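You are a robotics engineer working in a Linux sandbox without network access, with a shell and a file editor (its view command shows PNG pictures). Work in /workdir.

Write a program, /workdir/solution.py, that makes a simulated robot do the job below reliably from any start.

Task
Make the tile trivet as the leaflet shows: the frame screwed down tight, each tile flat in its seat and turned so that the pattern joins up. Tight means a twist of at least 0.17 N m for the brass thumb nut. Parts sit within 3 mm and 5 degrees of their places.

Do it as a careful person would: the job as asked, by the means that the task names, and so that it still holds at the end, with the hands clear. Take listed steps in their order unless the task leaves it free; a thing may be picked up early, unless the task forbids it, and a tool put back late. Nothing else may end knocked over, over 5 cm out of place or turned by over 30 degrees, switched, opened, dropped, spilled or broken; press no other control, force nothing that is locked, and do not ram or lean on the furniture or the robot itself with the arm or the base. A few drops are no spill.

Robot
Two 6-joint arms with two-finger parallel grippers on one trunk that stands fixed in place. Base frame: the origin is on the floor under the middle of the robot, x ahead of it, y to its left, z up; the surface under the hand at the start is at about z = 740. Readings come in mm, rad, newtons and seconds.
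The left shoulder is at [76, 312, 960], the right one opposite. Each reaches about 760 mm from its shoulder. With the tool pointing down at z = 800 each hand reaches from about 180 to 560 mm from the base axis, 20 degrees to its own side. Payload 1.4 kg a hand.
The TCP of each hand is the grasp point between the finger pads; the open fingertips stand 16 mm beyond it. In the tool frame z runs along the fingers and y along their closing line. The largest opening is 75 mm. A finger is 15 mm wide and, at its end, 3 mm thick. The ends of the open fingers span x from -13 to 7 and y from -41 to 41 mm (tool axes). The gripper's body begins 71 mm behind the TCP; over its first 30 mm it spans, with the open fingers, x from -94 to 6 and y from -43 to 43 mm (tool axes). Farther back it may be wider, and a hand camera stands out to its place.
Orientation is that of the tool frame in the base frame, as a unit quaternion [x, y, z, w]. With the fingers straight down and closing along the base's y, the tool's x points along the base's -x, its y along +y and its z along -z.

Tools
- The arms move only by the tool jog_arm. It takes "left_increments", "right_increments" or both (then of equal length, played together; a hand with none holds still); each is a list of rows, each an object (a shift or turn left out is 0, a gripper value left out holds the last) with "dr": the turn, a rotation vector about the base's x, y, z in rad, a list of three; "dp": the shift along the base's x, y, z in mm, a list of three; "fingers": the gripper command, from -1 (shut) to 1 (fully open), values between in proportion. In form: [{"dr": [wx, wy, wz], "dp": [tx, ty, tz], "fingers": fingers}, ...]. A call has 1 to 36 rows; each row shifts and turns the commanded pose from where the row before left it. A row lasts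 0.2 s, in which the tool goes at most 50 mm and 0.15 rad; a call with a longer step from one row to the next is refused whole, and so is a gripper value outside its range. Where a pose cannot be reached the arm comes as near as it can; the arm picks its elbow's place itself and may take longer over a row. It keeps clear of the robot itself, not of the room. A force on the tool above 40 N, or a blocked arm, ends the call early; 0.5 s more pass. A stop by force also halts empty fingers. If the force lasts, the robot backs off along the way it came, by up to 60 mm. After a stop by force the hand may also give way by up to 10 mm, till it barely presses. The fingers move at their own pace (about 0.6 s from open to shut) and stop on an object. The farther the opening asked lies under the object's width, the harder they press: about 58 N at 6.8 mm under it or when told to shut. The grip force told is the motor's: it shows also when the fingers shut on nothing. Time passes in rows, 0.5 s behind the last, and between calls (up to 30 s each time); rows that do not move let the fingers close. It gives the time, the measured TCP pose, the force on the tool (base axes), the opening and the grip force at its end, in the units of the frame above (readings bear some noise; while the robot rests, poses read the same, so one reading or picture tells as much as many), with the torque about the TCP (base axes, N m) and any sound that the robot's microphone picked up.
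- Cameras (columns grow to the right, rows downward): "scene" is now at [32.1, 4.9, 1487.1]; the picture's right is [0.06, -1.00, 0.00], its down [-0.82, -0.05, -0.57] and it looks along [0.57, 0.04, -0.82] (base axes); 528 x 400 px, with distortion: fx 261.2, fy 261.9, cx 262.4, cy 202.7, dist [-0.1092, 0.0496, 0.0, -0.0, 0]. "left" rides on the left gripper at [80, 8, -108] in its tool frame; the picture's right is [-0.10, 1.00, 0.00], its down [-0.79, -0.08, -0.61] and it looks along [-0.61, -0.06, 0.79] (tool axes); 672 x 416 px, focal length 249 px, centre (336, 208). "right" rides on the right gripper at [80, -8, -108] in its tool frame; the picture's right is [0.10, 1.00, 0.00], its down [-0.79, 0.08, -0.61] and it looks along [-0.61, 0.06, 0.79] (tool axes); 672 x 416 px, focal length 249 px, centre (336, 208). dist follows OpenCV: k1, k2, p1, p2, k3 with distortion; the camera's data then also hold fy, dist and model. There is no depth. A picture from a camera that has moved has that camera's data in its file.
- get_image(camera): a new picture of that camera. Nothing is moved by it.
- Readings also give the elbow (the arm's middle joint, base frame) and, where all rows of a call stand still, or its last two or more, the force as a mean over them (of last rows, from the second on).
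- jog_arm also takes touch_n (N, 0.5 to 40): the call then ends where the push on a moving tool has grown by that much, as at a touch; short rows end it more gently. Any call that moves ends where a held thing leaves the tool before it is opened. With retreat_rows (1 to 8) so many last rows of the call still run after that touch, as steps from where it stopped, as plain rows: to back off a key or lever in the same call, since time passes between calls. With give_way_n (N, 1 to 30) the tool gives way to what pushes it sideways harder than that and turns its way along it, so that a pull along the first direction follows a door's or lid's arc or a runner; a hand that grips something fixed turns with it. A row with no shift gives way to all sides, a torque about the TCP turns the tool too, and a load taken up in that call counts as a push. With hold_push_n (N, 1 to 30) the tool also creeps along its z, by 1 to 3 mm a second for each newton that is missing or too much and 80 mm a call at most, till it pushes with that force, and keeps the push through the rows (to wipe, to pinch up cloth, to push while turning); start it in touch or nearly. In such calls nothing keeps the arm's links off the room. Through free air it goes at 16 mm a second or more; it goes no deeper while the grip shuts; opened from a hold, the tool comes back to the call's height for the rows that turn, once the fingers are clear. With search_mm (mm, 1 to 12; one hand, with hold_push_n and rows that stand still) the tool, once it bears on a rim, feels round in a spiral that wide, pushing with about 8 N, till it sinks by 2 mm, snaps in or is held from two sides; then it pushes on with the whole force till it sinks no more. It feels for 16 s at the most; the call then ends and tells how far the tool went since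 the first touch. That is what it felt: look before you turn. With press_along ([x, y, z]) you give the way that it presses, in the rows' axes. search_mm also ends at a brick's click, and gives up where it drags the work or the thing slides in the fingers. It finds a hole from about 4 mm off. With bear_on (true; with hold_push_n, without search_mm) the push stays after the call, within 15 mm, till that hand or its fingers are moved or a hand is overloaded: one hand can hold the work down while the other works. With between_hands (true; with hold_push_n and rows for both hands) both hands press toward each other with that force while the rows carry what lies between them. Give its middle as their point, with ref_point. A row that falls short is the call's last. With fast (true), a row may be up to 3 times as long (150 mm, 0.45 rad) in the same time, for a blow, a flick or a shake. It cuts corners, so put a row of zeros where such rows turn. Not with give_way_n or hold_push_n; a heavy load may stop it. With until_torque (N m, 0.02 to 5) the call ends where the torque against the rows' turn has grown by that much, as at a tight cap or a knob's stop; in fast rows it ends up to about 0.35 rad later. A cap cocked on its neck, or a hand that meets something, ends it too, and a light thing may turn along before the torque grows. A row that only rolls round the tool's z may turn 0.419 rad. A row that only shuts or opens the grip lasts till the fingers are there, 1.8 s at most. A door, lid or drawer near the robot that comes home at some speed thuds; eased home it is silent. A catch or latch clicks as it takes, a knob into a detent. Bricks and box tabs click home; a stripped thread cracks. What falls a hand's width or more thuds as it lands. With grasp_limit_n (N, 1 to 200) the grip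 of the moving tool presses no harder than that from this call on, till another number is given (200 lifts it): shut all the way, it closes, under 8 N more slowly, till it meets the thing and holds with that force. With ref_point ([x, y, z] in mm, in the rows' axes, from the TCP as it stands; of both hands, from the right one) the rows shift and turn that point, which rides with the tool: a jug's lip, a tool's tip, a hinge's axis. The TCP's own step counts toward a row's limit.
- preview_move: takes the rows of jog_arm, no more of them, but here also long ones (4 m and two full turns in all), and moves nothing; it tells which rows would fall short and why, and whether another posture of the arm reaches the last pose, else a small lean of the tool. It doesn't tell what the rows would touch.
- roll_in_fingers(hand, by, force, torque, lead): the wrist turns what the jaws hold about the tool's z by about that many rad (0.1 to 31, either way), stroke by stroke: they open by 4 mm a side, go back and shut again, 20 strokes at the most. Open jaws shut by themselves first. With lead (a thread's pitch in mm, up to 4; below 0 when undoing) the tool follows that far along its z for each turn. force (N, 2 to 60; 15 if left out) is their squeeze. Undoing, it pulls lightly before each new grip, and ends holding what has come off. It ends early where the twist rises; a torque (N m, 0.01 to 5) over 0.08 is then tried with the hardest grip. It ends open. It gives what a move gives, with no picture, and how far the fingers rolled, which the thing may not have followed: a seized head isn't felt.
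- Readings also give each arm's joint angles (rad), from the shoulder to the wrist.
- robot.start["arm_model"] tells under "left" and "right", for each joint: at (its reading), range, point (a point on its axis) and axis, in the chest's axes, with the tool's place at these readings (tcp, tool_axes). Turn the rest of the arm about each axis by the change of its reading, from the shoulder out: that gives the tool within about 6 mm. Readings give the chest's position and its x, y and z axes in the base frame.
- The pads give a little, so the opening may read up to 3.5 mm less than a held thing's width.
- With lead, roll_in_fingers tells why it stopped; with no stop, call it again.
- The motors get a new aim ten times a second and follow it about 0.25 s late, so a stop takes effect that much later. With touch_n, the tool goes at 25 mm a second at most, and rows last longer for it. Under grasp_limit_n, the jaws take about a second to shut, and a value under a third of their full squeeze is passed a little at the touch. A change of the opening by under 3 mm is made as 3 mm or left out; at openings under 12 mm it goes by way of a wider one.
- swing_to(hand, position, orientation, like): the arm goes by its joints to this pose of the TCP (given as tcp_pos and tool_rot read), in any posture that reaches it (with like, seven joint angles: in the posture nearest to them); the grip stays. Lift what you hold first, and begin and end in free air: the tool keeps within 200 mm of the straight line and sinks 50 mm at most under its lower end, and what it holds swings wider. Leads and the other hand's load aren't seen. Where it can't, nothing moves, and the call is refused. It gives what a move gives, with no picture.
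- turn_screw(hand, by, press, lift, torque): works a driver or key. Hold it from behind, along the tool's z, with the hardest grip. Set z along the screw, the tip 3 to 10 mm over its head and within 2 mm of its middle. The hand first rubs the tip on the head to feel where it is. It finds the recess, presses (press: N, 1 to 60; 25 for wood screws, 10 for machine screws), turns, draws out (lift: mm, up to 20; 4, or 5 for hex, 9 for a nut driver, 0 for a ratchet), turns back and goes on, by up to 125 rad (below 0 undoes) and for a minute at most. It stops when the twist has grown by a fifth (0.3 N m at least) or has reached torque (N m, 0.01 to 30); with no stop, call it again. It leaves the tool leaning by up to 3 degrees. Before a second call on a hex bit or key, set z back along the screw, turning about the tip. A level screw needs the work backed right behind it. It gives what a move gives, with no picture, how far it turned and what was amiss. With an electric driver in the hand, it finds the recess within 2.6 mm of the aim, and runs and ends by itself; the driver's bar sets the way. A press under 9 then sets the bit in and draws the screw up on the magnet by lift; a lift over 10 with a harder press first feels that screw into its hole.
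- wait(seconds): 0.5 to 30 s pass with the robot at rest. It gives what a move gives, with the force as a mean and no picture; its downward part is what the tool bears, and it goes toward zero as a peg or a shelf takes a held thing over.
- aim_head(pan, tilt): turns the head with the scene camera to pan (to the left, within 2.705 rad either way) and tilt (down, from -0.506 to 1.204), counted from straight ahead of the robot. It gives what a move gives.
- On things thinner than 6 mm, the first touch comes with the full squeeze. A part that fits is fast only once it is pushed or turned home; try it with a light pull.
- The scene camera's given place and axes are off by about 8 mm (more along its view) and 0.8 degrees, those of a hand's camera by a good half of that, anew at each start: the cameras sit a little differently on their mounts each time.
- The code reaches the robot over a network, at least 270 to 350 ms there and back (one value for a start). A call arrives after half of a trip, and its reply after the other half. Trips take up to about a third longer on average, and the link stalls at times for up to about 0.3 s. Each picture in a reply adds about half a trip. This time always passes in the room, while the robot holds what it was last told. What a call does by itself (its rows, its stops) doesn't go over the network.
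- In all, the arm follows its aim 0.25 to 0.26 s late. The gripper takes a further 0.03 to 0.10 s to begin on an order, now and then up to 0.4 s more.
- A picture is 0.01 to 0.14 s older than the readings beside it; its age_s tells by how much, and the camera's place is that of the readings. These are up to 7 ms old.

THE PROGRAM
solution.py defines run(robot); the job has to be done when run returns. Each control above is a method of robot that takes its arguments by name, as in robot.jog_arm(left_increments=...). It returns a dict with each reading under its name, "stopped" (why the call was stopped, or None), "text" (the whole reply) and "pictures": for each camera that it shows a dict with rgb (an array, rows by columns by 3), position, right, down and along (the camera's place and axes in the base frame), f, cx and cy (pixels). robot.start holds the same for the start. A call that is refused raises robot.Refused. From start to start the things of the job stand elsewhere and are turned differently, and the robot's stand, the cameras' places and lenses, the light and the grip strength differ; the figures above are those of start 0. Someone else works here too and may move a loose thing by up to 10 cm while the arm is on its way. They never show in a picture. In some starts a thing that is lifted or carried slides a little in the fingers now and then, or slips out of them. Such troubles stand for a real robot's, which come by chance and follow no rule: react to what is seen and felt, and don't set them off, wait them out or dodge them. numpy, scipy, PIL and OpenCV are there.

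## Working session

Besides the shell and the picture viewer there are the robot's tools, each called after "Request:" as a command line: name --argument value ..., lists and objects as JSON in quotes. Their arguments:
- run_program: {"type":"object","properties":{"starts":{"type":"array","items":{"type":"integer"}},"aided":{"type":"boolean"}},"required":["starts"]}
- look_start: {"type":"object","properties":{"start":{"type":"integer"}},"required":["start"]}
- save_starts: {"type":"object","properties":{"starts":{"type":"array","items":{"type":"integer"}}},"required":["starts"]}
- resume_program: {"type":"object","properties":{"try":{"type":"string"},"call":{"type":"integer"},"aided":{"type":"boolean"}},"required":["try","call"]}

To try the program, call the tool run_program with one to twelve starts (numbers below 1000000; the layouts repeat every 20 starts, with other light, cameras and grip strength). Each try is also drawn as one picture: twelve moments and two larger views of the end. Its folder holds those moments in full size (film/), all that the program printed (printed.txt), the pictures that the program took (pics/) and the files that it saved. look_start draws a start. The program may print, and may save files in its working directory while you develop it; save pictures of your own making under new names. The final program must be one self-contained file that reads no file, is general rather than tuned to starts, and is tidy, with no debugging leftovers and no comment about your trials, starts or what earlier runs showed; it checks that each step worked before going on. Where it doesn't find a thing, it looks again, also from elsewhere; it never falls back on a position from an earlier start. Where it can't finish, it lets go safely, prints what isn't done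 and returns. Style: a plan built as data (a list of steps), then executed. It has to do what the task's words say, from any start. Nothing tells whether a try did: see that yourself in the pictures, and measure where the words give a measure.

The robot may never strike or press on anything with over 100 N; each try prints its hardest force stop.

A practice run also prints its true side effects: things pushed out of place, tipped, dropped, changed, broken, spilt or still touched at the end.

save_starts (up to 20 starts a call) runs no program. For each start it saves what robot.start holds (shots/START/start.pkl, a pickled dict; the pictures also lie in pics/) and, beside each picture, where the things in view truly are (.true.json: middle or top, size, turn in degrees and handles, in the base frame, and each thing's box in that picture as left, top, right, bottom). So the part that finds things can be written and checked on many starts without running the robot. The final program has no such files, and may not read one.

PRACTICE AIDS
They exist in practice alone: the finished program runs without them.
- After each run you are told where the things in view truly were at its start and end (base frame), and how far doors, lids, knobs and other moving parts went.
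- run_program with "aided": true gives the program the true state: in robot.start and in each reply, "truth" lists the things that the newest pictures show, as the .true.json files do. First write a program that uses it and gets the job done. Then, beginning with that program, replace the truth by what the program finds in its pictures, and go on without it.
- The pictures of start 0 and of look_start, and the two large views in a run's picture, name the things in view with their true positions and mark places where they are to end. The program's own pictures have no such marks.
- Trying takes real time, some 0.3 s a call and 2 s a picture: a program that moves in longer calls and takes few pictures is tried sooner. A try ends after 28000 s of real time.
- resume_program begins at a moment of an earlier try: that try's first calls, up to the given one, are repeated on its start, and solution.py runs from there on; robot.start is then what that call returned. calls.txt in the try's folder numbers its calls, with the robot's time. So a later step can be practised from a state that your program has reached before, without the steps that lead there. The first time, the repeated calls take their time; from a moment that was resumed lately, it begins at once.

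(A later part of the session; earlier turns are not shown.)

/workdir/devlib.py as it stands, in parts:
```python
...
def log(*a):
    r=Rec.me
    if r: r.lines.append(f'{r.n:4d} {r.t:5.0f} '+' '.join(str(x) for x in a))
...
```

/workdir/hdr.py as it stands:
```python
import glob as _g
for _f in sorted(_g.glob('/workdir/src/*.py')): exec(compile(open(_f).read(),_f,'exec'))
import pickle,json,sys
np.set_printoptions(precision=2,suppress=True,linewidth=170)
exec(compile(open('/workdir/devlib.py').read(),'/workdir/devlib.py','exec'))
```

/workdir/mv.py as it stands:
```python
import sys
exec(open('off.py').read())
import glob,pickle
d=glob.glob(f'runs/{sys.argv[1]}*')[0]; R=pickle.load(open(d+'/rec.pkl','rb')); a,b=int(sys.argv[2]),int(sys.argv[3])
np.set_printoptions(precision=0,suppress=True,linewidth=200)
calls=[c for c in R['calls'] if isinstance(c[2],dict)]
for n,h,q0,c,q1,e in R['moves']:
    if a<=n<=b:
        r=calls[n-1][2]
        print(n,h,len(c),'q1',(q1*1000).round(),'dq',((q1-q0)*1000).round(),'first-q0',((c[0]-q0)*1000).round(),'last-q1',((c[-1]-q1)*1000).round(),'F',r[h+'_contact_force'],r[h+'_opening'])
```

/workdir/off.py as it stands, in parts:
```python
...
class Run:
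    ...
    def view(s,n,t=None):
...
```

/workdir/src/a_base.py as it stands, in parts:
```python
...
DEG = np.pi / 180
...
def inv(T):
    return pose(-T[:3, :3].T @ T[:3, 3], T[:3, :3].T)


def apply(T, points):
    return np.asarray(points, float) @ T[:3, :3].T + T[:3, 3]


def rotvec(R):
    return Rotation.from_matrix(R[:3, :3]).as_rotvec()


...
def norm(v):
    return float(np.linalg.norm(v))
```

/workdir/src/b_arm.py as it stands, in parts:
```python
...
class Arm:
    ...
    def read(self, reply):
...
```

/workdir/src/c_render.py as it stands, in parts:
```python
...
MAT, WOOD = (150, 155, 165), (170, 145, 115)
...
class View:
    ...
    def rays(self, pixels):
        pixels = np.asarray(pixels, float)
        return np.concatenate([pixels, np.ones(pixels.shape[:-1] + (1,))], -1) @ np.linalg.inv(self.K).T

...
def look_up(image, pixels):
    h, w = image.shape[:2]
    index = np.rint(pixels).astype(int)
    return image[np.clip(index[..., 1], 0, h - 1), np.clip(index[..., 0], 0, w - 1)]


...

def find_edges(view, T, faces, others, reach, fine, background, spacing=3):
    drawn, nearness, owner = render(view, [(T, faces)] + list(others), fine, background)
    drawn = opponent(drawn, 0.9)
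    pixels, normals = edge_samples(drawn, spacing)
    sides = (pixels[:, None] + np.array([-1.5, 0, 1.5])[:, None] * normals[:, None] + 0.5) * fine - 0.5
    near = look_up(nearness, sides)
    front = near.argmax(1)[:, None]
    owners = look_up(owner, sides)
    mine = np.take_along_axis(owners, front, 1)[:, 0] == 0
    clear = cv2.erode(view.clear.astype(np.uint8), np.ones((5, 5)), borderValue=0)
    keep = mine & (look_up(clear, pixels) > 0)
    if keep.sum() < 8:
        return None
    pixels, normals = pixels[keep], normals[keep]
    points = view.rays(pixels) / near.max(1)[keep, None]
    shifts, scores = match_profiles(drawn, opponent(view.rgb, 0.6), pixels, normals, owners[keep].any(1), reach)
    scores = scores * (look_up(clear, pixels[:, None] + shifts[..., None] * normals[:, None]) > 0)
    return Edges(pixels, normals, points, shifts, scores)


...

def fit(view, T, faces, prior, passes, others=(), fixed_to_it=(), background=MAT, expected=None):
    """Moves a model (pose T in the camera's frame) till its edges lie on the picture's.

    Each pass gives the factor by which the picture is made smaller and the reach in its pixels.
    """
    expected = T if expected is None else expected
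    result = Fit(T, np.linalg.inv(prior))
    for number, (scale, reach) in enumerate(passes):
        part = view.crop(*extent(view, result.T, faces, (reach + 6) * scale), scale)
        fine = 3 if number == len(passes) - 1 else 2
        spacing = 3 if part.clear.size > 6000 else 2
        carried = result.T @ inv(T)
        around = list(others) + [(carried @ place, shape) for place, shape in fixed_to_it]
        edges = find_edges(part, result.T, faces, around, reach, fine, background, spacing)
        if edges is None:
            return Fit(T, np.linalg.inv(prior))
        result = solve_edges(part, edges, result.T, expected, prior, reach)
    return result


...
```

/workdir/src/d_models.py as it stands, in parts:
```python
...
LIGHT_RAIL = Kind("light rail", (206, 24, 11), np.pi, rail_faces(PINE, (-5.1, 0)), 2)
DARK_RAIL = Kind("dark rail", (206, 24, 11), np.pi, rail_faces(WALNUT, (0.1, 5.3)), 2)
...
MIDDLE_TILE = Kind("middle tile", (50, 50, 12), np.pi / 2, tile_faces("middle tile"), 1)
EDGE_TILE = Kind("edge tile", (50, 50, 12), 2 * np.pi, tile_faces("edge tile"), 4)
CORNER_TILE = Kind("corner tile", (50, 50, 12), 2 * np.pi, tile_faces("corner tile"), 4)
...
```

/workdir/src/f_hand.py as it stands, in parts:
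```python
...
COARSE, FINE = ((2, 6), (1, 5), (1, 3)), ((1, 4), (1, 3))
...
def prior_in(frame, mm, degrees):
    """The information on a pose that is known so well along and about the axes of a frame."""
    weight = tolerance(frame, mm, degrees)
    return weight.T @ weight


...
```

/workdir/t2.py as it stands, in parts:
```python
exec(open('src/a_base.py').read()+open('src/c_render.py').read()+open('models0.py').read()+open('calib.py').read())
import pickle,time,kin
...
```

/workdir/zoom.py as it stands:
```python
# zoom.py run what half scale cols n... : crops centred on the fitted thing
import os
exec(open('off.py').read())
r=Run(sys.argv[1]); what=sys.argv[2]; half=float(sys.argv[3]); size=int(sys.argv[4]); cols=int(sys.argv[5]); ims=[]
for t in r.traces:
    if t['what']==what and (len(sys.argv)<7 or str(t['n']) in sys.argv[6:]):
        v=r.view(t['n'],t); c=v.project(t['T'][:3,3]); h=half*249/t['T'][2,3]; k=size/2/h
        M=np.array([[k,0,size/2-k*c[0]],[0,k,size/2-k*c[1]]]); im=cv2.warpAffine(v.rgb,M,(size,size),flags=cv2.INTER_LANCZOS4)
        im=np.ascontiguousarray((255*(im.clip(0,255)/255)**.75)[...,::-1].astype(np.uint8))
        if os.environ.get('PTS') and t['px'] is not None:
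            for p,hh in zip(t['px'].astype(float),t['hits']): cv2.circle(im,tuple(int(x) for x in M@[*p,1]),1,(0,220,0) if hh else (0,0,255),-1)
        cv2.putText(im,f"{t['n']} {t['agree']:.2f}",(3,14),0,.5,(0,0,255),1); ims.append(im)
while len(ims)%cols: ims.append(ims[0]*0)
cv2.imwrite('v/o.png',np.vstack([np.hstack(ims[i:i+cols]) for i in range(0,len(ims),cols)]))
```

View /workdir/v/o.png

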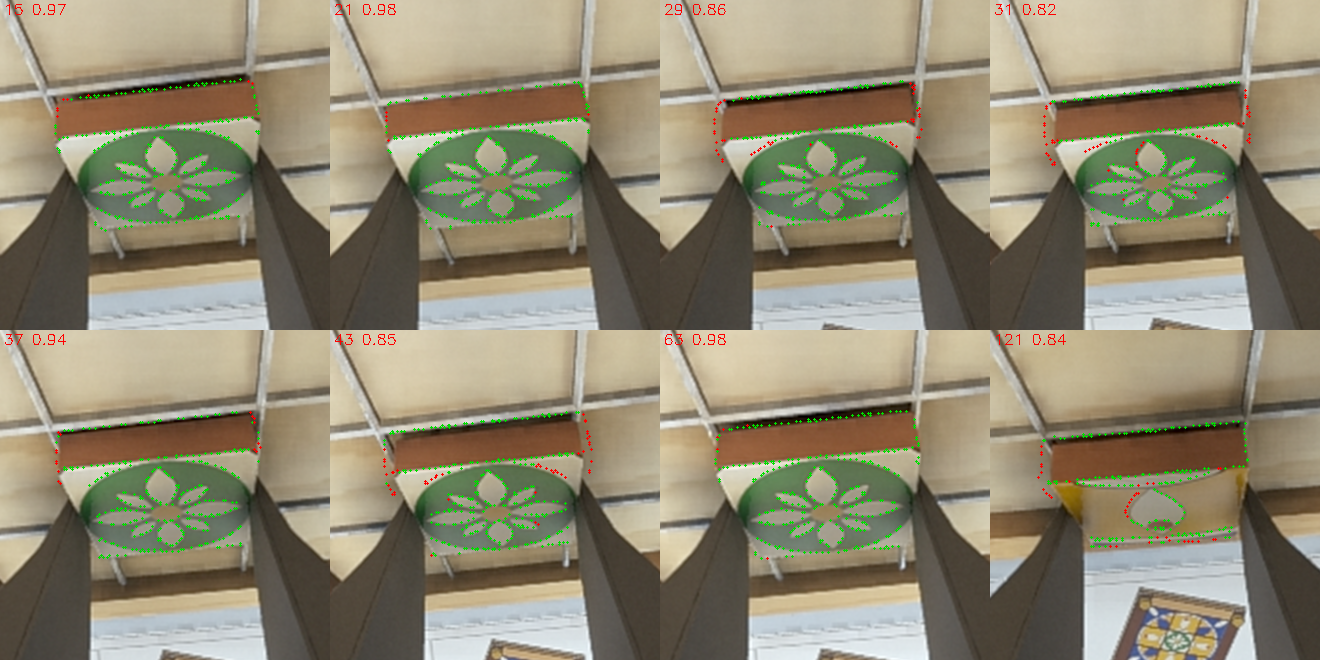

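```bash
cd /workdir; cut -c1-150 runs/024_start0/log.txt | grep -v "miss \[" | tail -n +151 | grep -v "  at \[" | head -120; python3 mv.py 024 238 250 | cut -c1-220
```

```text
 266  1204   wiggle
 269  1210   wiggle
 272  1216   not in
 304  1248   wiggle
 307  1254   wiggle
 310  1260   not in
 342  1292   wiggle
 345  1299   wiggle
 348  1305   not in
 349  1307 TROUBLE the edge tile does not go in
 355  1322 TAKE edge tile left lean40 side0 az15 tip[-0.7  0.  -2.5] final cost4.9
 357  1333   with left lean40 side0 az15 tip[-0.7  0.  -2.5] final cost4.9 [641.4 192.7 752.9 | 0.3 -0.6 14.9]
 359  1336   tip off [1.3 1.7 2.1 | 0.2 0.0 0.2]
 361  1339   tip off [0.7 1.3 0.4 | 0.3 0.1 -0.4]
 362  1341   closed 49.0 57.5
 364  1343   hold off [0.4 -0.2 0.3 | 0.6 -0.1 0.2] 49.0
 364  1343 INSERT right tile drop 0.0 slant 0.0
 368  1353   weak board 0.7 2411
 370  1355   weak board 0.69 2452
 371  1355   weak board 0.7 2458
 375  1360   weak board 0.69 2513
 377  1362   weak board 0.69 2557
 379  1364   weak board 0.7 2504
 383  1368   weak board 0.69 2506
 385  1371   weak board 0.7 2544
 385  1371   wiggle
 388  1377   weak board 0.69 2610
 388  1377   wiggle
 391  1383   weak board 0.68 2652
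 391  1383   not in
 407  1402   weak board 0.68 2535
 409  1405   weak board 0.66 2512
 411  1407   weak board 0.67 2497
 413  1410   weak board 0.68 2520
 415  1412   weak board 0.67 2512
 417  1415   weak board 0.69 2525
 419  1417   weak board 0.68 2526
 421  1420   weak board 0.7 2509
 423  1422   weak board 0.69 2501
 423  1422   not in
 425  1424   weak held 0.67 213
 425  1424   weak board 0.68 2495
 427  1427   weak board 0.68 2521
 429  1429   weak board 0.66 2512
 431  1432   weak board 0.68 2483
 433  1434   weak board 0.68 2492
 435  1438   weak board 0.67 2528
 437  1440   weak board 0.65 2507
 439  1443   weak board 0.68 2485
 441  1445   weak board 0.67 2497
 443  1448   weak board 0.69 2443
 445  1451   weak board 0.67 2527
 447  1453   weak board 0.68 2530
 449  1456   weak board 0.68 2532
 451  1458   weak board 0.68 2545
 453  1460   weak board 0.68 2536
 455  1462   weak board 0.68 2515
 455  1462   not in
 457  1465   weak board 0.68 2530
 459  1467   weak board 0.67 2556
 461  1470   weak board 0.68 2515
 463  1472   weak board 0.68 2536
 465  1474   weak board 0.68 2539
 467  1476   weak board 0.68 2519
 469  1478   weak board 0.68 2515
 471  1481   weak board 0.69 2513
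 473  1483   weak board 0.69 2521
 475  1485   weak board 0.66 2527
 481  1492   wiggle
 484  1498   weak board 0.7 2622
 485  1498   weak board 0.69 2616
 488  1504   weak board 0.69 2118
 488  1504   seated [1.2 -0.6 -0.5 | 0.2 -0.5 -0.0] height -0.2 0.98 true edge t [534.0, -29.0, 764.0] yaw-180.0 tilt0
 488  1504 CHECKPOINT 488 right tile
 488  1504 TAKE edge tile left lean12 side0 az-90 tip[ 4.4 -0.  -2.5] final cost3.0
 490  1510   with left lean12 side0 az-89 tip[ 4.4 -0.  -2.5] final cost3.0 [331.0 -120.4 746.7 | -0.8 0.7 90.8]
 492  1512   tip off [0.4 1.3 -0.1 | 0.1 0.4 -0.5]
 494  1515   tip off [0.5 2.4 -1.6 | 0.2 0.2 -0.3]
 497  1519   tip off [1.0 2.8 -0.5 | 1.3 -1.5 0.1]
 499  1520   tip off [0.2 -1.5 -0.7 | 0.2 -1.0 -0.2]
 500  1523   closed 49.3 58.1
 502  1525   hold off [1.0 0.0 -0.6 | 1.3 -0.5 -0.2] 49.3
 502  1525 INSERT near tile drop 0.0 slant 0.0
 504  1532   weak board 0.7 1680
 506  1534   weak board 0.67 1697
 508  1536   weak board 0.69 1632
 510  1538   weak board 0.67 1622
 512  1540   weak board 0.68 1661
 513  1540   weak board 0.68 1663
 523  1551   weak board 0.69 1732
 523  1551   wiggle
 526  1558   wiggle
 529  1564   weak board 0.69 1737
 529  1564   not in
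 533  1568   weak board 0.68 1671
 535  1571   weak board 0.69 1679
 539  1575   weak board 0.7 1669
 541  1577   weak board 0.69 1682
 541  1577   wiggle
 544  1583   weak board 0.69 1688
 544  1583   wiggle
 547  1590   weak board 0.69 1688
 547  1590   not in
 549  1592   weak board 0.7 1710
 555  1598   weak board 0.69 1678
 555  1598   wiggle
 558  1604   weak board 0.69 1691
 558  1604   wiggle
 561  1610   weak board 0.68 1672
 561  1610   not in
 565  1615   weak board 0.68 1664
 567  1617   weak board 0.69 1682
 567  1617   wiggle
 570  1624   weak board 0.7 1679
 570  1624   wiggle
 573  1630   weak board 0.69 1698
 573  1630   not in
 574  1632 TROUBLE the edge tile does not go in
 580  1646 TAKE corner tile left lean33 side0 az-15 tip[-1.6  0.   1.5] final cost7.7
 582  1660   with left lean33 side0 az-9 tip[-1.6  0.   1.5] final cost7.7 [583.3 381.9 751.0 | 0.7 -0.0 -9.0]
239 left 2 q1 [-382. 1095.  927.  962. -395. 1151.] dq [ 1. -0.  1. -1. -0.  0.] first-q0 [ 0.  0.  0.  0. 51. 26.] last-q1 [-1.  0. -1.  1.  7.  2.] F [0.3, -0.9, -0.8] 49.0
241 left 2 q1 [-382. 1095.  927.  962. -393. 1153.] dq [ 0.  0. -0.  0.  1.  2.] first-q0 [ 0.  0.  0.  0. 56. 27.] last-q1 [-0. -0.  0. -0.  6.  0.] F [0.8, -0.4, -0.4] 49.0
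243 left 2 q1 [-383. 1095.  927.  962. -392. 1152.] dq [-1.  0. -0.  0.  1. -0.] first-q0 [ 0.  0.  0.  0. 60.  0.] last-q1 [ 1. -0.  0. -0.  6.  0.] F [0.3, 0.1, 0.0] 49.0
245 left 2 q1 [-383. 1095.  927.  962. -392. 1152.] dq [ 0.  0. -0. -0.  0.  0.] first-q0 [ 0.  0.  0.  0. 59.  0.] last-q1 [-0. -0.  0.  0.  7. -0.] F [1.0, -0.3, -0.3] 49.0
247 left 2 q1 [-384. 1095.  927.  963. -392. 1152.] dq [-1. -0.  0.  0.  0. -0.] first-q0 [ 0.  0.  0.  0. 59.  0.] last-q1 [ 1.  0. -0. -0.  7.  0.] F [0.1, 0.8, -0.7] 49.0
249 left 2 q1 [-384. 1095.  927.  963. -391. 1152.] dq [-1. -0.  0.  0.  1.  0.] first-q0 [ 0.  0.  0.  0. 58.  0.] last-q1 [ 1.  0. -0. -0.  6. -0.] F [-0.1, -0.8, 0.4] 49.0
```

View /workdir/runs/024_start0/film.png

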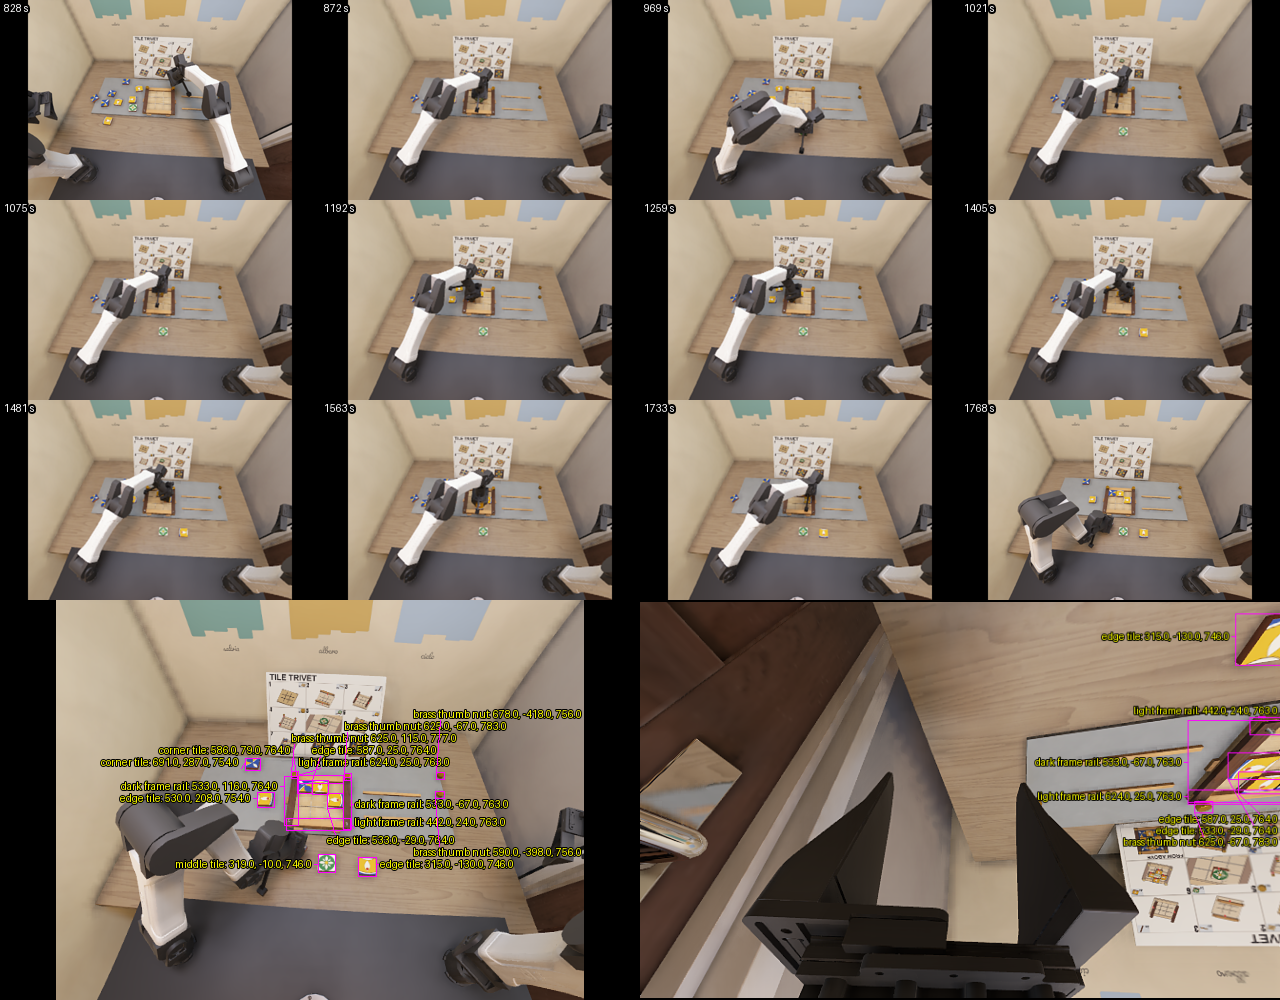

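```bash
cd /workdir; python3 ov.py 024 2 2 170,20,510,250 246 246p 411 411p 539 539p
```

```text
(no output)
```

View /workdir/v/o.png

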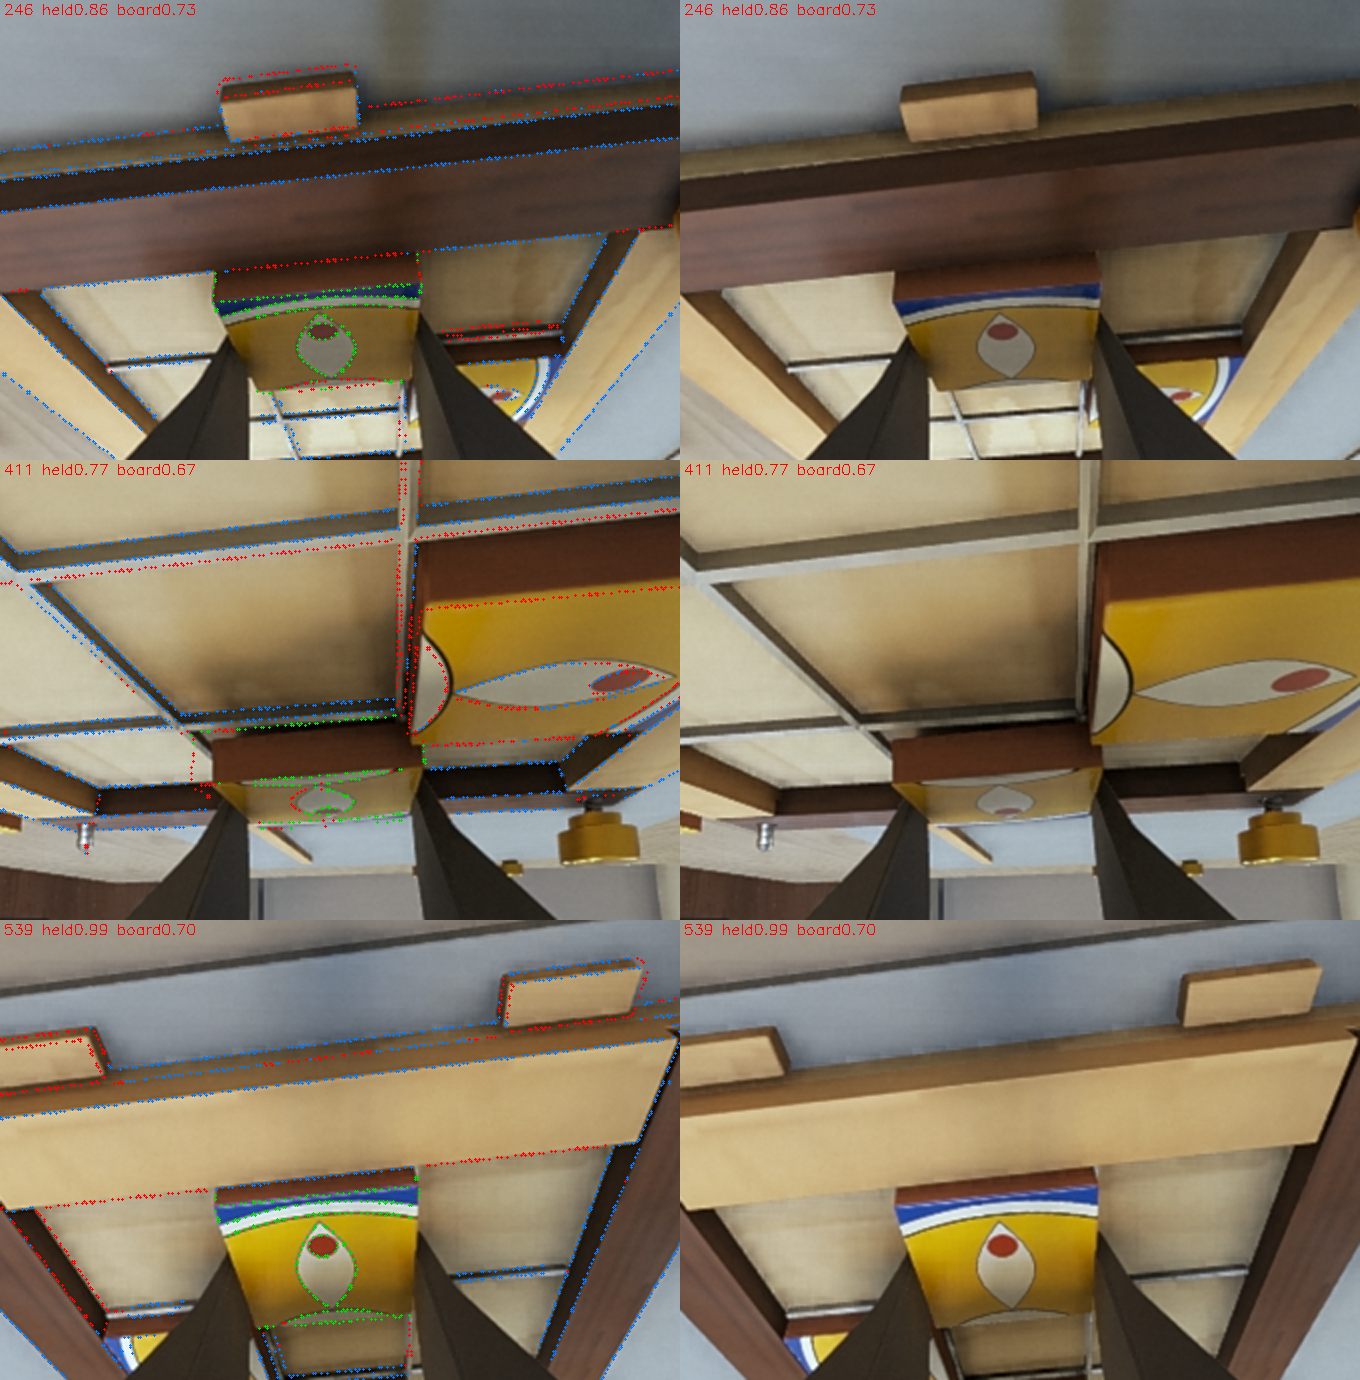

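```bash
cd /workdir; python3 - <<'E'
p='src/c_render.py'; s=open(p).read()
s=s.replace("def find_edges(view, T, faces, others, reach, fine, background, spacing=3):","def find_edges(view, T, faces, others, reach, fine, background, spacing, lowest):")
s=s.replace('''    keep = mine & (look_up(clear, pixels) > 0)
    if keep.sum() < 8:
        return None
    pixels, normals = pixels[keep], normals[keep]
    points = view.rays(pixels) / near.max(1)[keep, None]
''','''    points = view.rays(pixels) / np.maximum(near.max(1), 1e-6)[:, None]
    keep = mine & (look_up(clear, pixels) > 0) & (apply(inv(T), points)[:, 2] > lowest)
    if keep.sum() < 8:
        return None
    pixels, normals, points = pixels[keep], normals[keep], points[keep]
''')
s=s.replace("background=MAT, expected=None):","background=MAT, expected=None, lowest=-np.inf):")
s=s.replace('''    Each pass gives the factor by which the picture is made smaller and the reach in its pixels.
''','''    Each pass gives the factor by which the picture is made smaller and the reach in its pixels.
    Edges below the model's height lowest are left out, as a shadow may pass for them.
''')
s=s.replace("reach, fine, background, spacing)\n        if edges","reach, fine, background, spacing, lowest)\n        if edges")
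open(p,'w').write(s)
E
cat > t5.py <<'E'
exec(open('off.py').read())
r=Run('024_start0')
segs=[(13,85,MIDDLE_TILE),(103,175,EDGE_TILE),(187,260,EDGE_TILE),(364,485,EDGE_TILE),(502,573,EDGE_TILE),(590,612,CORNER_TILE)]
for a,b,kind in segs:
    ts=[t for t in r.traces if t['what']=='held' and a<=t['n']<=b]
    if not ts: continue
    T0=ts[0]['T']; out=[]; ag=[]; pit=[]
    for t in ts[::max(1,len(ts)//14)]:
        v=r.view(t['n'],t); T=T0
        for k in range(2):
            f=fit(v,T,kind.faces,prior_in(T,[3]*3,[3]*3),FINE,background=WOOD,lowest=-3.5); T=f.T
        out.append(norm(T[:3,3])-norm(T0[:3,3])); ag.append(f.agree); pit.append(rotvec(inv(T0)@T)/DEG)
    print(kind.name,a,'depth',np.round(out,1),'\n   agree',np.round(ag,2),'rot sd',np.std(pit,0))
E
python3 t5.py
```

```text
middle tile 13 depth [-1.5 -1.5 -1.1 -0.9 -1.6 -1.9 -1.4 -1.5 -1.5 -1.3 -1.3 -1.3 -1.3 -1.4 -1.8 -1.5 -1.5] 
   agree [1. 1. 1. 1. 1. 1. 1. 1. 1. 1. 1. 1. 1. 1. 1. 1. 1.] rot sd [0.1 0.1 0.1]
edge tile 103 depth [-1.6 -1.8 -1.7 -1.8 -1.6 -1.6 -1.6 -1.5 -1.5 -1.4 -1.9 -1.5 -1.4 -1.4 -1.6 -1.6 -1.6 -2.2] 
   agree [0.8 0.7 0.8 1.  0.9 0.9 0.9 0.9 0.9 0.9 0.9 0.9 0.8 0.8 0.9 0.9 0.9 0.9] rot sd [0.1 0.1 0.1]
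edge tile 187 depth [-0.6 -0.2 -0.6 -0.5 -0.5 -0.2 -0.1 -0.4 -0.7 -0.7 -0.6 -2.1 -0.5 -0.5 -0.6 -0.7 -0.4 -0.4 -0.4] 
   agree [0.6 0.9 0.8 0.9 0.9 0.9 0.9 0.9 0.9 0.9 0.9 0.8 0.9 0.9 0.9 0.9 0.9 0.9 0.9] rot sd [0.1 0.3 0.2]
edge tile 364 depth [-0.8 -0.3 -0.6 -1.  -0.6 -0.7 -1.3 -0.6 -2.5 -0.7 -0.9 -1.  -0.3 -0.8 -1.2 -0.9] 
   agree [0.6 0.9 0.9 0.9 0.8 0.9 0.8 0.9 0.8 0.8 0.8 0.8 0.8 0.8 0.8 0.8] rot sd [0.2 0.4 0.3]
edge tile 502 depth [-0.6 -0.5 -0.6 -0.6 -0.3 -1.  -0.9 -0.4 -0.5 -0.4 -0.4 -0.8 -0.4 -1.  -0.4 -0.8 -0.8] 
   agree [0.9 1.  1.  1.  1.  1.  1.  1.  1.  1.  1.  1.  1.  0.9 1.  1.  1. ] rot sd [0.1 0.1 0.1]
corner tile 590 depth [-1.6 -2.1 -2.7 -2.6 -2.4 -3.1 -3.  -2.9 -3. ] 
   agree [0.9 1.  0.9 0.9 1.  1.  1.  1.  0.9] rot sd [0.2 0.2 0.2]
```

```bash
cd /workdir; cat > t6.py <<'E'
exec(open('off.py').read())
for name in ('013_start0','013_start3'):
  r=Run(name); L=open(r.d+'/log.txt').read().splitlines()
  marks=[(int(l.split()[0]),l) for l in L if 'INSERT' in l or 'seated' in l]
  for (a,l),(b,_) in zip(marks,marks[1:]):
    if 'INSERT' not in l: continue
    kind=LIGHT_RAIL if 'far' in l or 'near' in l else DARK_RAIL
    ts=[t for t in r.traces if t['what']=='held' and a<=t['n']<=b]
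    T0=ts[0]['T']
    print(name,l[11:34],'old',np.round([norm(t['T'][:3,3])-norm(T0[:3,3]) for t in ts[:14]],1))
    for low in (-3.5,):
      out=[];ag=[]
      for t in ts[:14]:
        v=r.view(t['n'],t); T=t['T']
        for k in range(2):
            f=fit(v,T,kind.faces,prior_in(T,[3]*3,[3]*3),FINE,background=WOOD,lowest=low); T=f.T
        out.append(norm(T[:3,3])-norm(T0[:3,3])); ag.append(f.agree)
      print(' '*34,'new',np.round(out,1),round(np.mean(ag),2))
E
python3 t6.py; python3 zoom.py 024_start0 held 48 300 4 103 187 364 425
```

```text
013_start0 INSERT far rail rest 0. old [0.  0.2 0.1 0.1 0.2 0.2]
                                   new [-0.2  0.1  0.1  0.1  0.1  0.2] 0.89
013_start0 INSERT near rail rest 0 old [ 0.   0.1  0.1  0.2  0.1  0.2 -0.4]
                                   new [-0.  -0.  -0.  -0.1 -0.   0.2 -0.4] 0.95
013_start0 INSERT left rail rest 0 old [ 0.  -0.   0.1 -0.1  0.3]
                                   new [-0.   0.   0.1 -0.1 -0.4] 0.9
013_start0 INSERT right rail rest  old [ 0.  -0.1 -0.1  0.1  0.3  0.5  0.3  0.2]
                                   new [-0.2 -0.3  0.1  0.3  0.4  0.5  0.2 -0.7] 0.93
013_start3 INSERT far rail rest 0. old [0.  0.4 0.1 0.3 0.1 0.2 0.2 0.1]
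                                   new [-0.2  0.  -0.   0.1  0.   0.1  0.1 -0.3] 0.9
013_start3 INSERT near rail rest 0 old [0.  1.2 1.4 1.4 1.5 0.8]
                                   new [0.2 1.5 1.6 1.5 1.5 0.8] 0.92
013_start3 INSERT left rail rest 0 old [ 0.  -0.1 -0.3 -0.3 -0.4 -0.7 -0.5]
                                   new [-0.  -0.2 -0.3 -0.2 -0.4 -0.6 -0.2] 0.86
013_start3 INSERT right rail rest  old [ 0.   0.5  0.4 -0.2 -0.6 -0.2]
                                   new [ 0.  -1.  -0.1 -1.  -0.3 -0.1] 0.9
```

View /workdir/v/o.png

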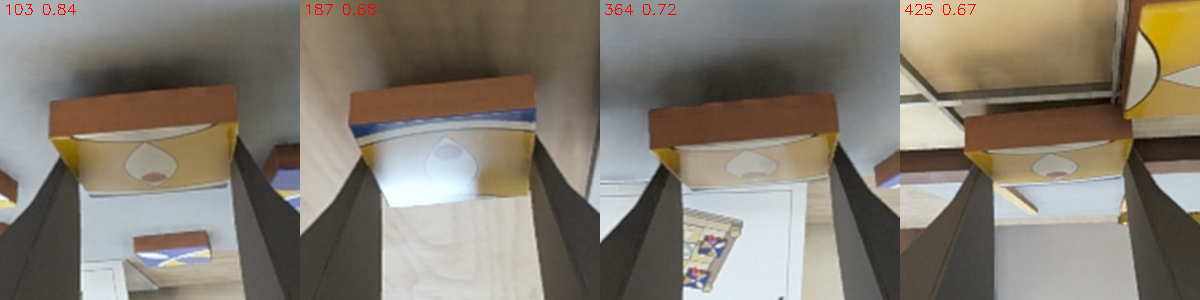

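```bash
cd /workdir; cat tr.py; python3 - <<'E'
import json,glob
for s in (11,3,17,19):
    seen={}
    for f in glob.glob(f'shots/{s}/pics/*.true.json'):
        j=json.load(open(f)); j=j if isinstance(j,list) else j.get('things',j)
        for t in j:
            if 'nut' in t['name']: seen[str(t['centre'])]={k:v for k,v in t.items() if k not in('box','name')}
    print(s); [print('  ',v) for v in seen.values()]
E
cat t.py | head -30
```

```text
import json,glob
for s in range(20):
    th={}
    for f in glob.glob(f'shots/{s}/pics/*.true.json'):
        for t in json.load(open(f))['things']:
            th[(t['name'],tuple(t['centre']))]=t
    out=[]
    for k,t in sorted(th.items()):
        n=k[0]
        c=t['centre']
        ab={'light frame rail':'L','dark frame rail':'D','middle tile':'M','edge tile':'E','corner tile':'C','brass thumb nut':'N'}.get(n,n)
        out.append(f"{ab}{c[0]:.0f},{c[1]:.0f},{c[2]-700:.0f}"+(f"/{t['yaw']:.0f}" if ab in 'LM' else '')+(f"T{t['tilt']}" if t['tilt'] else ''))
    print(s,' '.join(out))
11
   {'centre': [443.0, -518.0, 748.0], 'size': [24.0, 23.0, 16.0], 'yaw': 163.0, 'tilt': 0, 'foot_top_z': [740.0, 756.0]}
   {'centre': [395.0, -400.0, 751.0], 'size': [24.0, 23.0, 16.0], 'yaw': -82.0, 'tilt': 82, 'foot_top_z': [734.0, 769.0]}
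   {'centre': [535.0, -484.0, 751.0], 'size': [24.0, 23.0, 16.0], 'yaw': 81.0, 'tilt': 82, 'foot_top_z': [738.0, 764.0]}
3
   {'centre': [495.0, -566.0, 748.0], 'size': [24.0, 23.0, 16.0], 'yaw': -101.0, 'tilt': 0, 'foot_top_z': [740.0, 756.0]}
   {'centre': [402.0, -499.0, 749.0], 'size': [24.0, 23.0, 16.0], 'yaw': -13.0, 'tilt': 10, 'foot_top_z': [739.0, 760.0]}
   {'centre': [701.0, -434.0, 756.0], 'size': [24.0, 23.0, 16.0], 'yaw': -43.0, 'tilt': 0, 'foot_top_z': [748.0, 764.0]}
17
   {'centre': [267.0, -337.0, 748.0], 'size': [24.0, 23.0, 16.0], 'yaw': -172.0, 'tilt': 0, 'foot_top_z': [740.0, 756.0]}
   {'centre': [367.0, -249.0, 748.0], 'size': [24.0, 23.0, 16.0], 'yaw': -50.0, 'tilt': 0, 'foot_top_z': [740.0, 756.0]}
   {'centre': [536.0, -380.0, 749.0], 'size': [24.0, 23.0, 16.0], 'yaw': 179.0, 'tilt': 10, 'foot_top_z': [739.0, 759.0]}
19
   {'centre': [327.0, -478.0, 748.0], 'size': [24.0, 23.0, 16.0], 'yaw': -105.0, 'tilt': 0, 'foot_top_z': [740.0, 756.0]}
   {'centre': [479.0, -413.0, 756.0], 'size': [24.0, 23.0, 16.0], 'yaw': -157.0, 'tilt': 0, 'foot_top_z': [748.0, 764.0]}
   {'centre': [575.0, -430.0, 749.0], 'size': [24.0, 23.0, 16.0], 'yaw': 180.0, 'tilt': 10, 'foot_top_z': [739.0, 759.0]}
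exec(open('off.py').read())
def nutf(R=12,H=-3,c=7.,rt=11,top=8,rc=7,bot=-8):
    return placed(turn(z=15*DEG),hull_faces(np.r_[circle(0,0,H,R,12),circle(0,0,c,R,12),circle(0,0,top,rt,12)],BRASS,side_shade=1))+lathe(0,0,[(rc,bot),(rc,H)],BRASS,side_shade=1)
for rn,onstud,ns,stud in (('017_start0',[23,25],[11,13,15,17,19,21,23,25],(-91,-91)),('021_start0',[42,44,60,116,130],[36,38,40,42,44,60,116,130],(91,91)),('021_start0',[],[14,16],0),('015_start0',[],[15,17,19],0)):
    r=Run(rn); print(rn); first=r.at(ns[0])['held']; T0=first['T']; ray=T0[:3,3]/norm(T0[:3,3]); tool=first['mount']
    # flats to the pads
    H=tool@T0; y=H[:3,:3].T@[0,1,0]; T0=T0@turn(z=wrap(np.arctan2(y[1],y[0]),30*DEG))
    for n in ns:
        if 'held' not in r.at(n): continue
        v=r.view(n,r.at(n)['held']); out=[]
        for f in (NUT.faces,nutf(),nutf(rt=11.4),nutf(c=6.5,rt=10.5)):
            F=fit(v,T0,f,prior_in(T0,(3,3,3),(.1,.1,.1)),((1,3),(1,2)),background=WOOD); out.append(f'{(F.T[:3,3]-T0[:3,3])@ray:5.1f}({F.agree:.2f},{F.spread():.1f})')
        if n in onstud:
            B=r.at(n)['board']['T']; p=apply(inv(B),T0[:3,3]); d=B[:3,:3].T@ray; s=-(p[:2]-stud)@d[:2]/(d[:2]@d[:2]); out.append(f'truth {s:.1f} z {(p+s*d)[2]-19:.1f} side {np.cross(np.r_[d[:2],0],np.r_[p[:2]-stud,0])[2]/norm(d[:2]):.1f}')
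        print(n,*out)
r=Run('021_start0'); A=np.mean([r.view(n).rgb for n in range(44,100,2)],0); T=r.at(36)['held']['T']; v=r.view(36); c=v.project(T[:3,3]); k=12
im=cv2.warpAffine(A,np.array([[k,0,300-k*c[0]],[0,k,300-k*c[1]]]),(600,600),flags=cv2.INTER_LANCZOS4)
big=View(None,np.array([[k,0,300-k*c[0]],[0,k,300-k*c[1]],[0,0,1]])@v.K,None,np.ones((600,600),bool)); H=r.at(36)['held']['mount']@T; y=H[:3,:3].T@[0,1,0]
f=nutf()
for x in f: x.colour=x.colour*(1+.5*x.normal[2]+.3*x.normal[1]).astype(np.float32)
D,_,_=render(big,[(T@turn(z=wrap(np.arctan2(y[1],y[0]),30*DEG)),f)],1,MAT); o=im.copy(); o[cv2.Canny(D.astype(np.uint8),10,20)>0]=(0,255,0)
cv2.imwrite('v/o.png',np.hstack([im,o]).clip(0,255)[...,::-1].astype(np.uint8))
```

```bash
cd /workdir; grep -h "seated" runs/01[23]*/log.txt runs/024*/log.txt | cut -c1-150; grep -n "rough\|twins\|tipped" src/*.py | cut -c1-110
```

```text
  60   122   seated [1.6 -0.8 -1.3 | -0.1 -0.4 0.1] 0.8
  89   164   seated [-0.5 0.5 -1.0 | 0.7 -0.3 0.1] 1.0
 117   205   seated [-1.8 -0.2 0.8 | -0.3 0.5 0.3] 0.75
 148   251   seated [0.2 0.3 -1.3 | -0.2 -0.5 0.1] 0.87
  66   134   seated [0.0 0.1 -0.6 | -0.5 0.1 -0.3] 0.93
  93   181   seated [-1.0 0.8 -0.1 | 0.4 -0.1 0.0] 0.94
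  65   133   seated [-0.3 0.5 -0.5 | 0.1 0.1 0.1] 0.92
  95   178   seated [-0.8 0.8 0.1 | -0.2 -0.3 -0.1] 1.0
 115   214   seated [0.3 -1.0 -0.6 | -0.1 0.1 -0.2] 0.89
 146   261   seated [-0.9 -0.1 0.4 | 0.1 0.7 -0.1] 0.91
  66   133   seated [-0.7 -0.2 0.0 | -0.4 -0.1 0.3] 0.93
  93   178   seated [-1.0 0.5 0.4 | 0.5 -0.4 -0.3] 0.98
  61   129   seated [-0.2 -0.1 -0.5 | -0.2 0.1 -0.1] 0.86
  90   180   seated [-1.4 1.0 0.6 | -0.0 0.0 -0.0] 0.96
  66   140   seated [-0.6 0.3 -0.0 | 0.0 0.0 -0.1] 0.92
  91   182   seated [-0.8 -0.2 -0.1 | 0.3 -0.1 -0.1] 0.96
 117   223   seated [-3.4 0.1 3.0 | 0.4 1.5 0.1] 0.77
 148   268   seated [-0.7 0.4 3.5 | 6.8 0.7 -0.0] 0.78
 178  1092   seated [-0.8 -0.7 0.3 | -0.4 -0.4 -0.5] height 0.6 0.97 true edge t [586.0, 26.0, 764.0] yaw-90.0 tilt0
 488  1504   seated [1.2 -0.6 -0.5 | 0.2 -0.5 -0.0] height -0.2 0.98 true edge t [534.0, -29.0, 764.0] yaw-180.0 tilt0
 611  1698   seated [-0.1 0.1 -0.9 | 0.3 -0.6 0.1] height -0.5 0.96 true corner [586.0, 79.0, 764.0] yaw0.0 tilt0
src/g_route.py:38:    """The tool's pose in a part's frame; a rough grip is not square and only good for fetch
src/g_route.py:42:    rough: bool = False
src/g_route.py:54:    def add(azimuth, lean, back, height, cost=0.0, rough=False):
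src/g_route.py:57:        made.append(Grip(tool, 68.0 if rough else kind.size[1], cost + ((lean - 12) / 25) **
src/g_route.py:70:                add(azimuth + skew, lean, back, 4, 3 + back / 8, rough=True)
src/g_route.py:115:def twins(kind, T):
src/g_route.py:119:def tipped(kind):
src/g_route.py:120:    """How a part may be tipped as it enters, with the cost: a rail can go on its studs a l
src/g_route.py:160:    ways = itertools.product(enumerate(hands), enumerate(grips), twins(kind, T), tipped(kin
src/g_route.py:163:        if seated and grip.rough or np.cos(yaw_of(tool @ FINGERS_DOWN) - bearing(hand.name,
src/i_eyes.py:204:        part.T = min(twins(kind, view.camera @ found.T), key=lambda T: norm(gap(T, part.T)[3
src/j_work.py:144:        """Lowers the held part through a narrow place, swaying it where it bears on the rim
src/j_work.py:179:        tip, _ = min(tipped(kind), key=lambda way: way[1] + reach_cost(hand, self.board @ en
```

```bash
cd /workdir; awk '$1>=580' runs/024_start0/log.txt | grep -v "miss \[" | cut -c1-140 | head -60; python3 ov.py 024 3 1.2 170,20,510,270 620 626 628 640 644 647
```

```text
 580  1646 TAKE corner tile left lean33 side0 az-15 tip[-1.6  0.   1.5] final cost7.7
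 582  1660   with left lean33 side0 az-9 tip[-1.6  0.   1.5] final cost7.7 [583.3 381.9 751.0 | 0.7 -0.0 -9.0]
 584  1662   tip off [2.6 -0.6 2.9 | 0.0 -0.0 -0.1]
 586  1664   tip off [-0.1 0.4 15.1 | 0.5 0.5 0.2]
 588  1667   tip off [1.9 -1.1 1.3 | 0.2 -0.1 0.1]
 590  1669   tip off [-0.4 -0.4 0.0 | 0.3 0.6 -0.1]
 591  1671   closed 48.7 58.2
 593  1673   hold off [-1.7 -0.2 2.5 | 0.3 -0.6 -0.3] 48.7
 593  1673 INSERT far left tile drop 4.5 slant 0.0
 595  1679   weak board 0.67 2156
 595  1679   at [-4.1 -5.6 16.0 | 0.1 0.8 -1.6] hold [3.6 -0.3 20.9] 1.1
 597  1681   at [-4.5 1.0 8.5 | 1.9 0.8 0.1] hold [3.8 -0.1 20.5] 1.1
 599  1683   weak board 0.7 2179
 599  1683   at [-3.8 0.4 8.8 | 1.9 0.3 0.3] hold [3.6 -0.0 20.7] 1.09
 601  1686   weak board 0.66 2137
 601  1686   at [-1.7 -2.2 13.6 | 1.0 0.1 -0.2] hold [3.7 -0.2 20.8] 1.09
 603  1688   at [-3.7 -0.4 0.8 | 1.4 0.9 -0.3] hold [2.8 -0.3 22.1] 1.09
 604  1688   at [-6.1 -0.4 2.0 | 1.4 1.3 -0.4] hold [4.4 -0.2 19.8] 1.09
 606  1691   at [-6.9 0.3 3.5 | 2.0 1.2 -0.2] hold [5.5 0.0 18.0] 1.09
 608  1693   weak board 0.7 2206
 608  1693   at [0.4 0.0 4.7 | 1.8 -0.3 -0.1] hold [4.3 -0.2 19.9] 1.09
 611  1698   weak board 0.67 1964
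 611  1698   seated [-0.1 0.1 -0.9 | 0.3 -0.6 0.1] height -0.5 0.96 true corner [586.0, 79.0, 764.0] yaw0.0 tilt0
 611  1698 CHECKPOINT 611 far left tile
 611  1698 TAKE corner tile left lean46 side0 az15 tip[0.  0.  1.5] final cost8.9
 613  1712   with left lean46 side0 az10 tip[0.  0.  1.5] final cost8.9 [497.5 408.6 750.7 | 0.5 0.7 -79.5]
 615  1714   tip off [-0.2 -1.5 2.1 | -0.2 0.3 -0.0]
 617  1717   tip off [2.3 -0.9 1.7 | 0.1 -0.4 0.0]
 619  1719   tip off [-0.4 0.2 0.1 | 0.4 0.4 0.3]
 620  1721   closed 49.0 58.2
 622  1724   hold off [-0.7 -0.1 0.9 | 1.1 -0.3 -0.0] 49.0
 622  1724 INSERT far right tile drop 5.0 slant 0.0
 624  1731   weak held 0.6 196
 624  1731   weak board 0.69 2271
 624  1731   at [0.2 -5.0 13.7 | -1.0 0.5 -1.2] hold [6.6 -0.0 17.8] 0.98
 626  1733   weak held 0.66 197
 626  1733   weak board 0.69 2233
 626  1733   at [-2.8 -3.3 14.9 | -0.4 0.9 0.2] hold [6.8 -0.0 17.6] 0.98
 628  1736   weak held 0.7 152
 628  1736   weak board 0.68 2307
 628  1736   at [-2.7 -3.1 10.4 | -0.9 1.2 0.5] hold [7.0 0.1 17.3] 0.97
 630  1738   weak held 0.67 150
 630  1738   weak board 0.67 2297
 630  1738   at [-2.5 -3.0 11.1 | -0.8 1.2 0.7] hold [7.2 0.2 17.0] 0.97
 632  1741   weak board 0.68 2304
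 632  1741   at [-2.5 -2.6 11.6 | -0.7 1.5 0.8] hold [7.2 0.4 16.9] 0.97
 634  1742   weak board 0.67 2273
 634  1742   at [-2.4 -2.5 11.9 | -0.6 1.5 0.4] hold [7.3 0.3 16.8] 0.97
 636  1744   weak held 0.67 201
 636  1744   weak board 0.66 2213
 636  1744   at [-4.7 -12.3 14.7 | -1.1 2.3 5.7] hold [13.1 3.4 7.7] 0.97
 638  1748   weak held 0.62 231
 638  1748   weak board 0.64 2237
 638  1748   at [0.0 -10.4 14.0 | -0.7 0.1 -2.1] hold [17.2 3.6 1.2] 1.01
 640  1750   weak held 0.64 235
 640  1750   weak board 0.62 2211
 640  1750   at [-4.5 -12.2 14.7 | -0.3 2.8 7.2] hold [20.1 4.8 -3.4] 1.01
 642  1753   weak held 0.46 265
 642  1753   weak board 0.59 2290
 642  1753   at [-14.4 -22.1 18.5 | -2.8 6.8 16.5] hold [28.1 8.5 -16.2] 1.02
```

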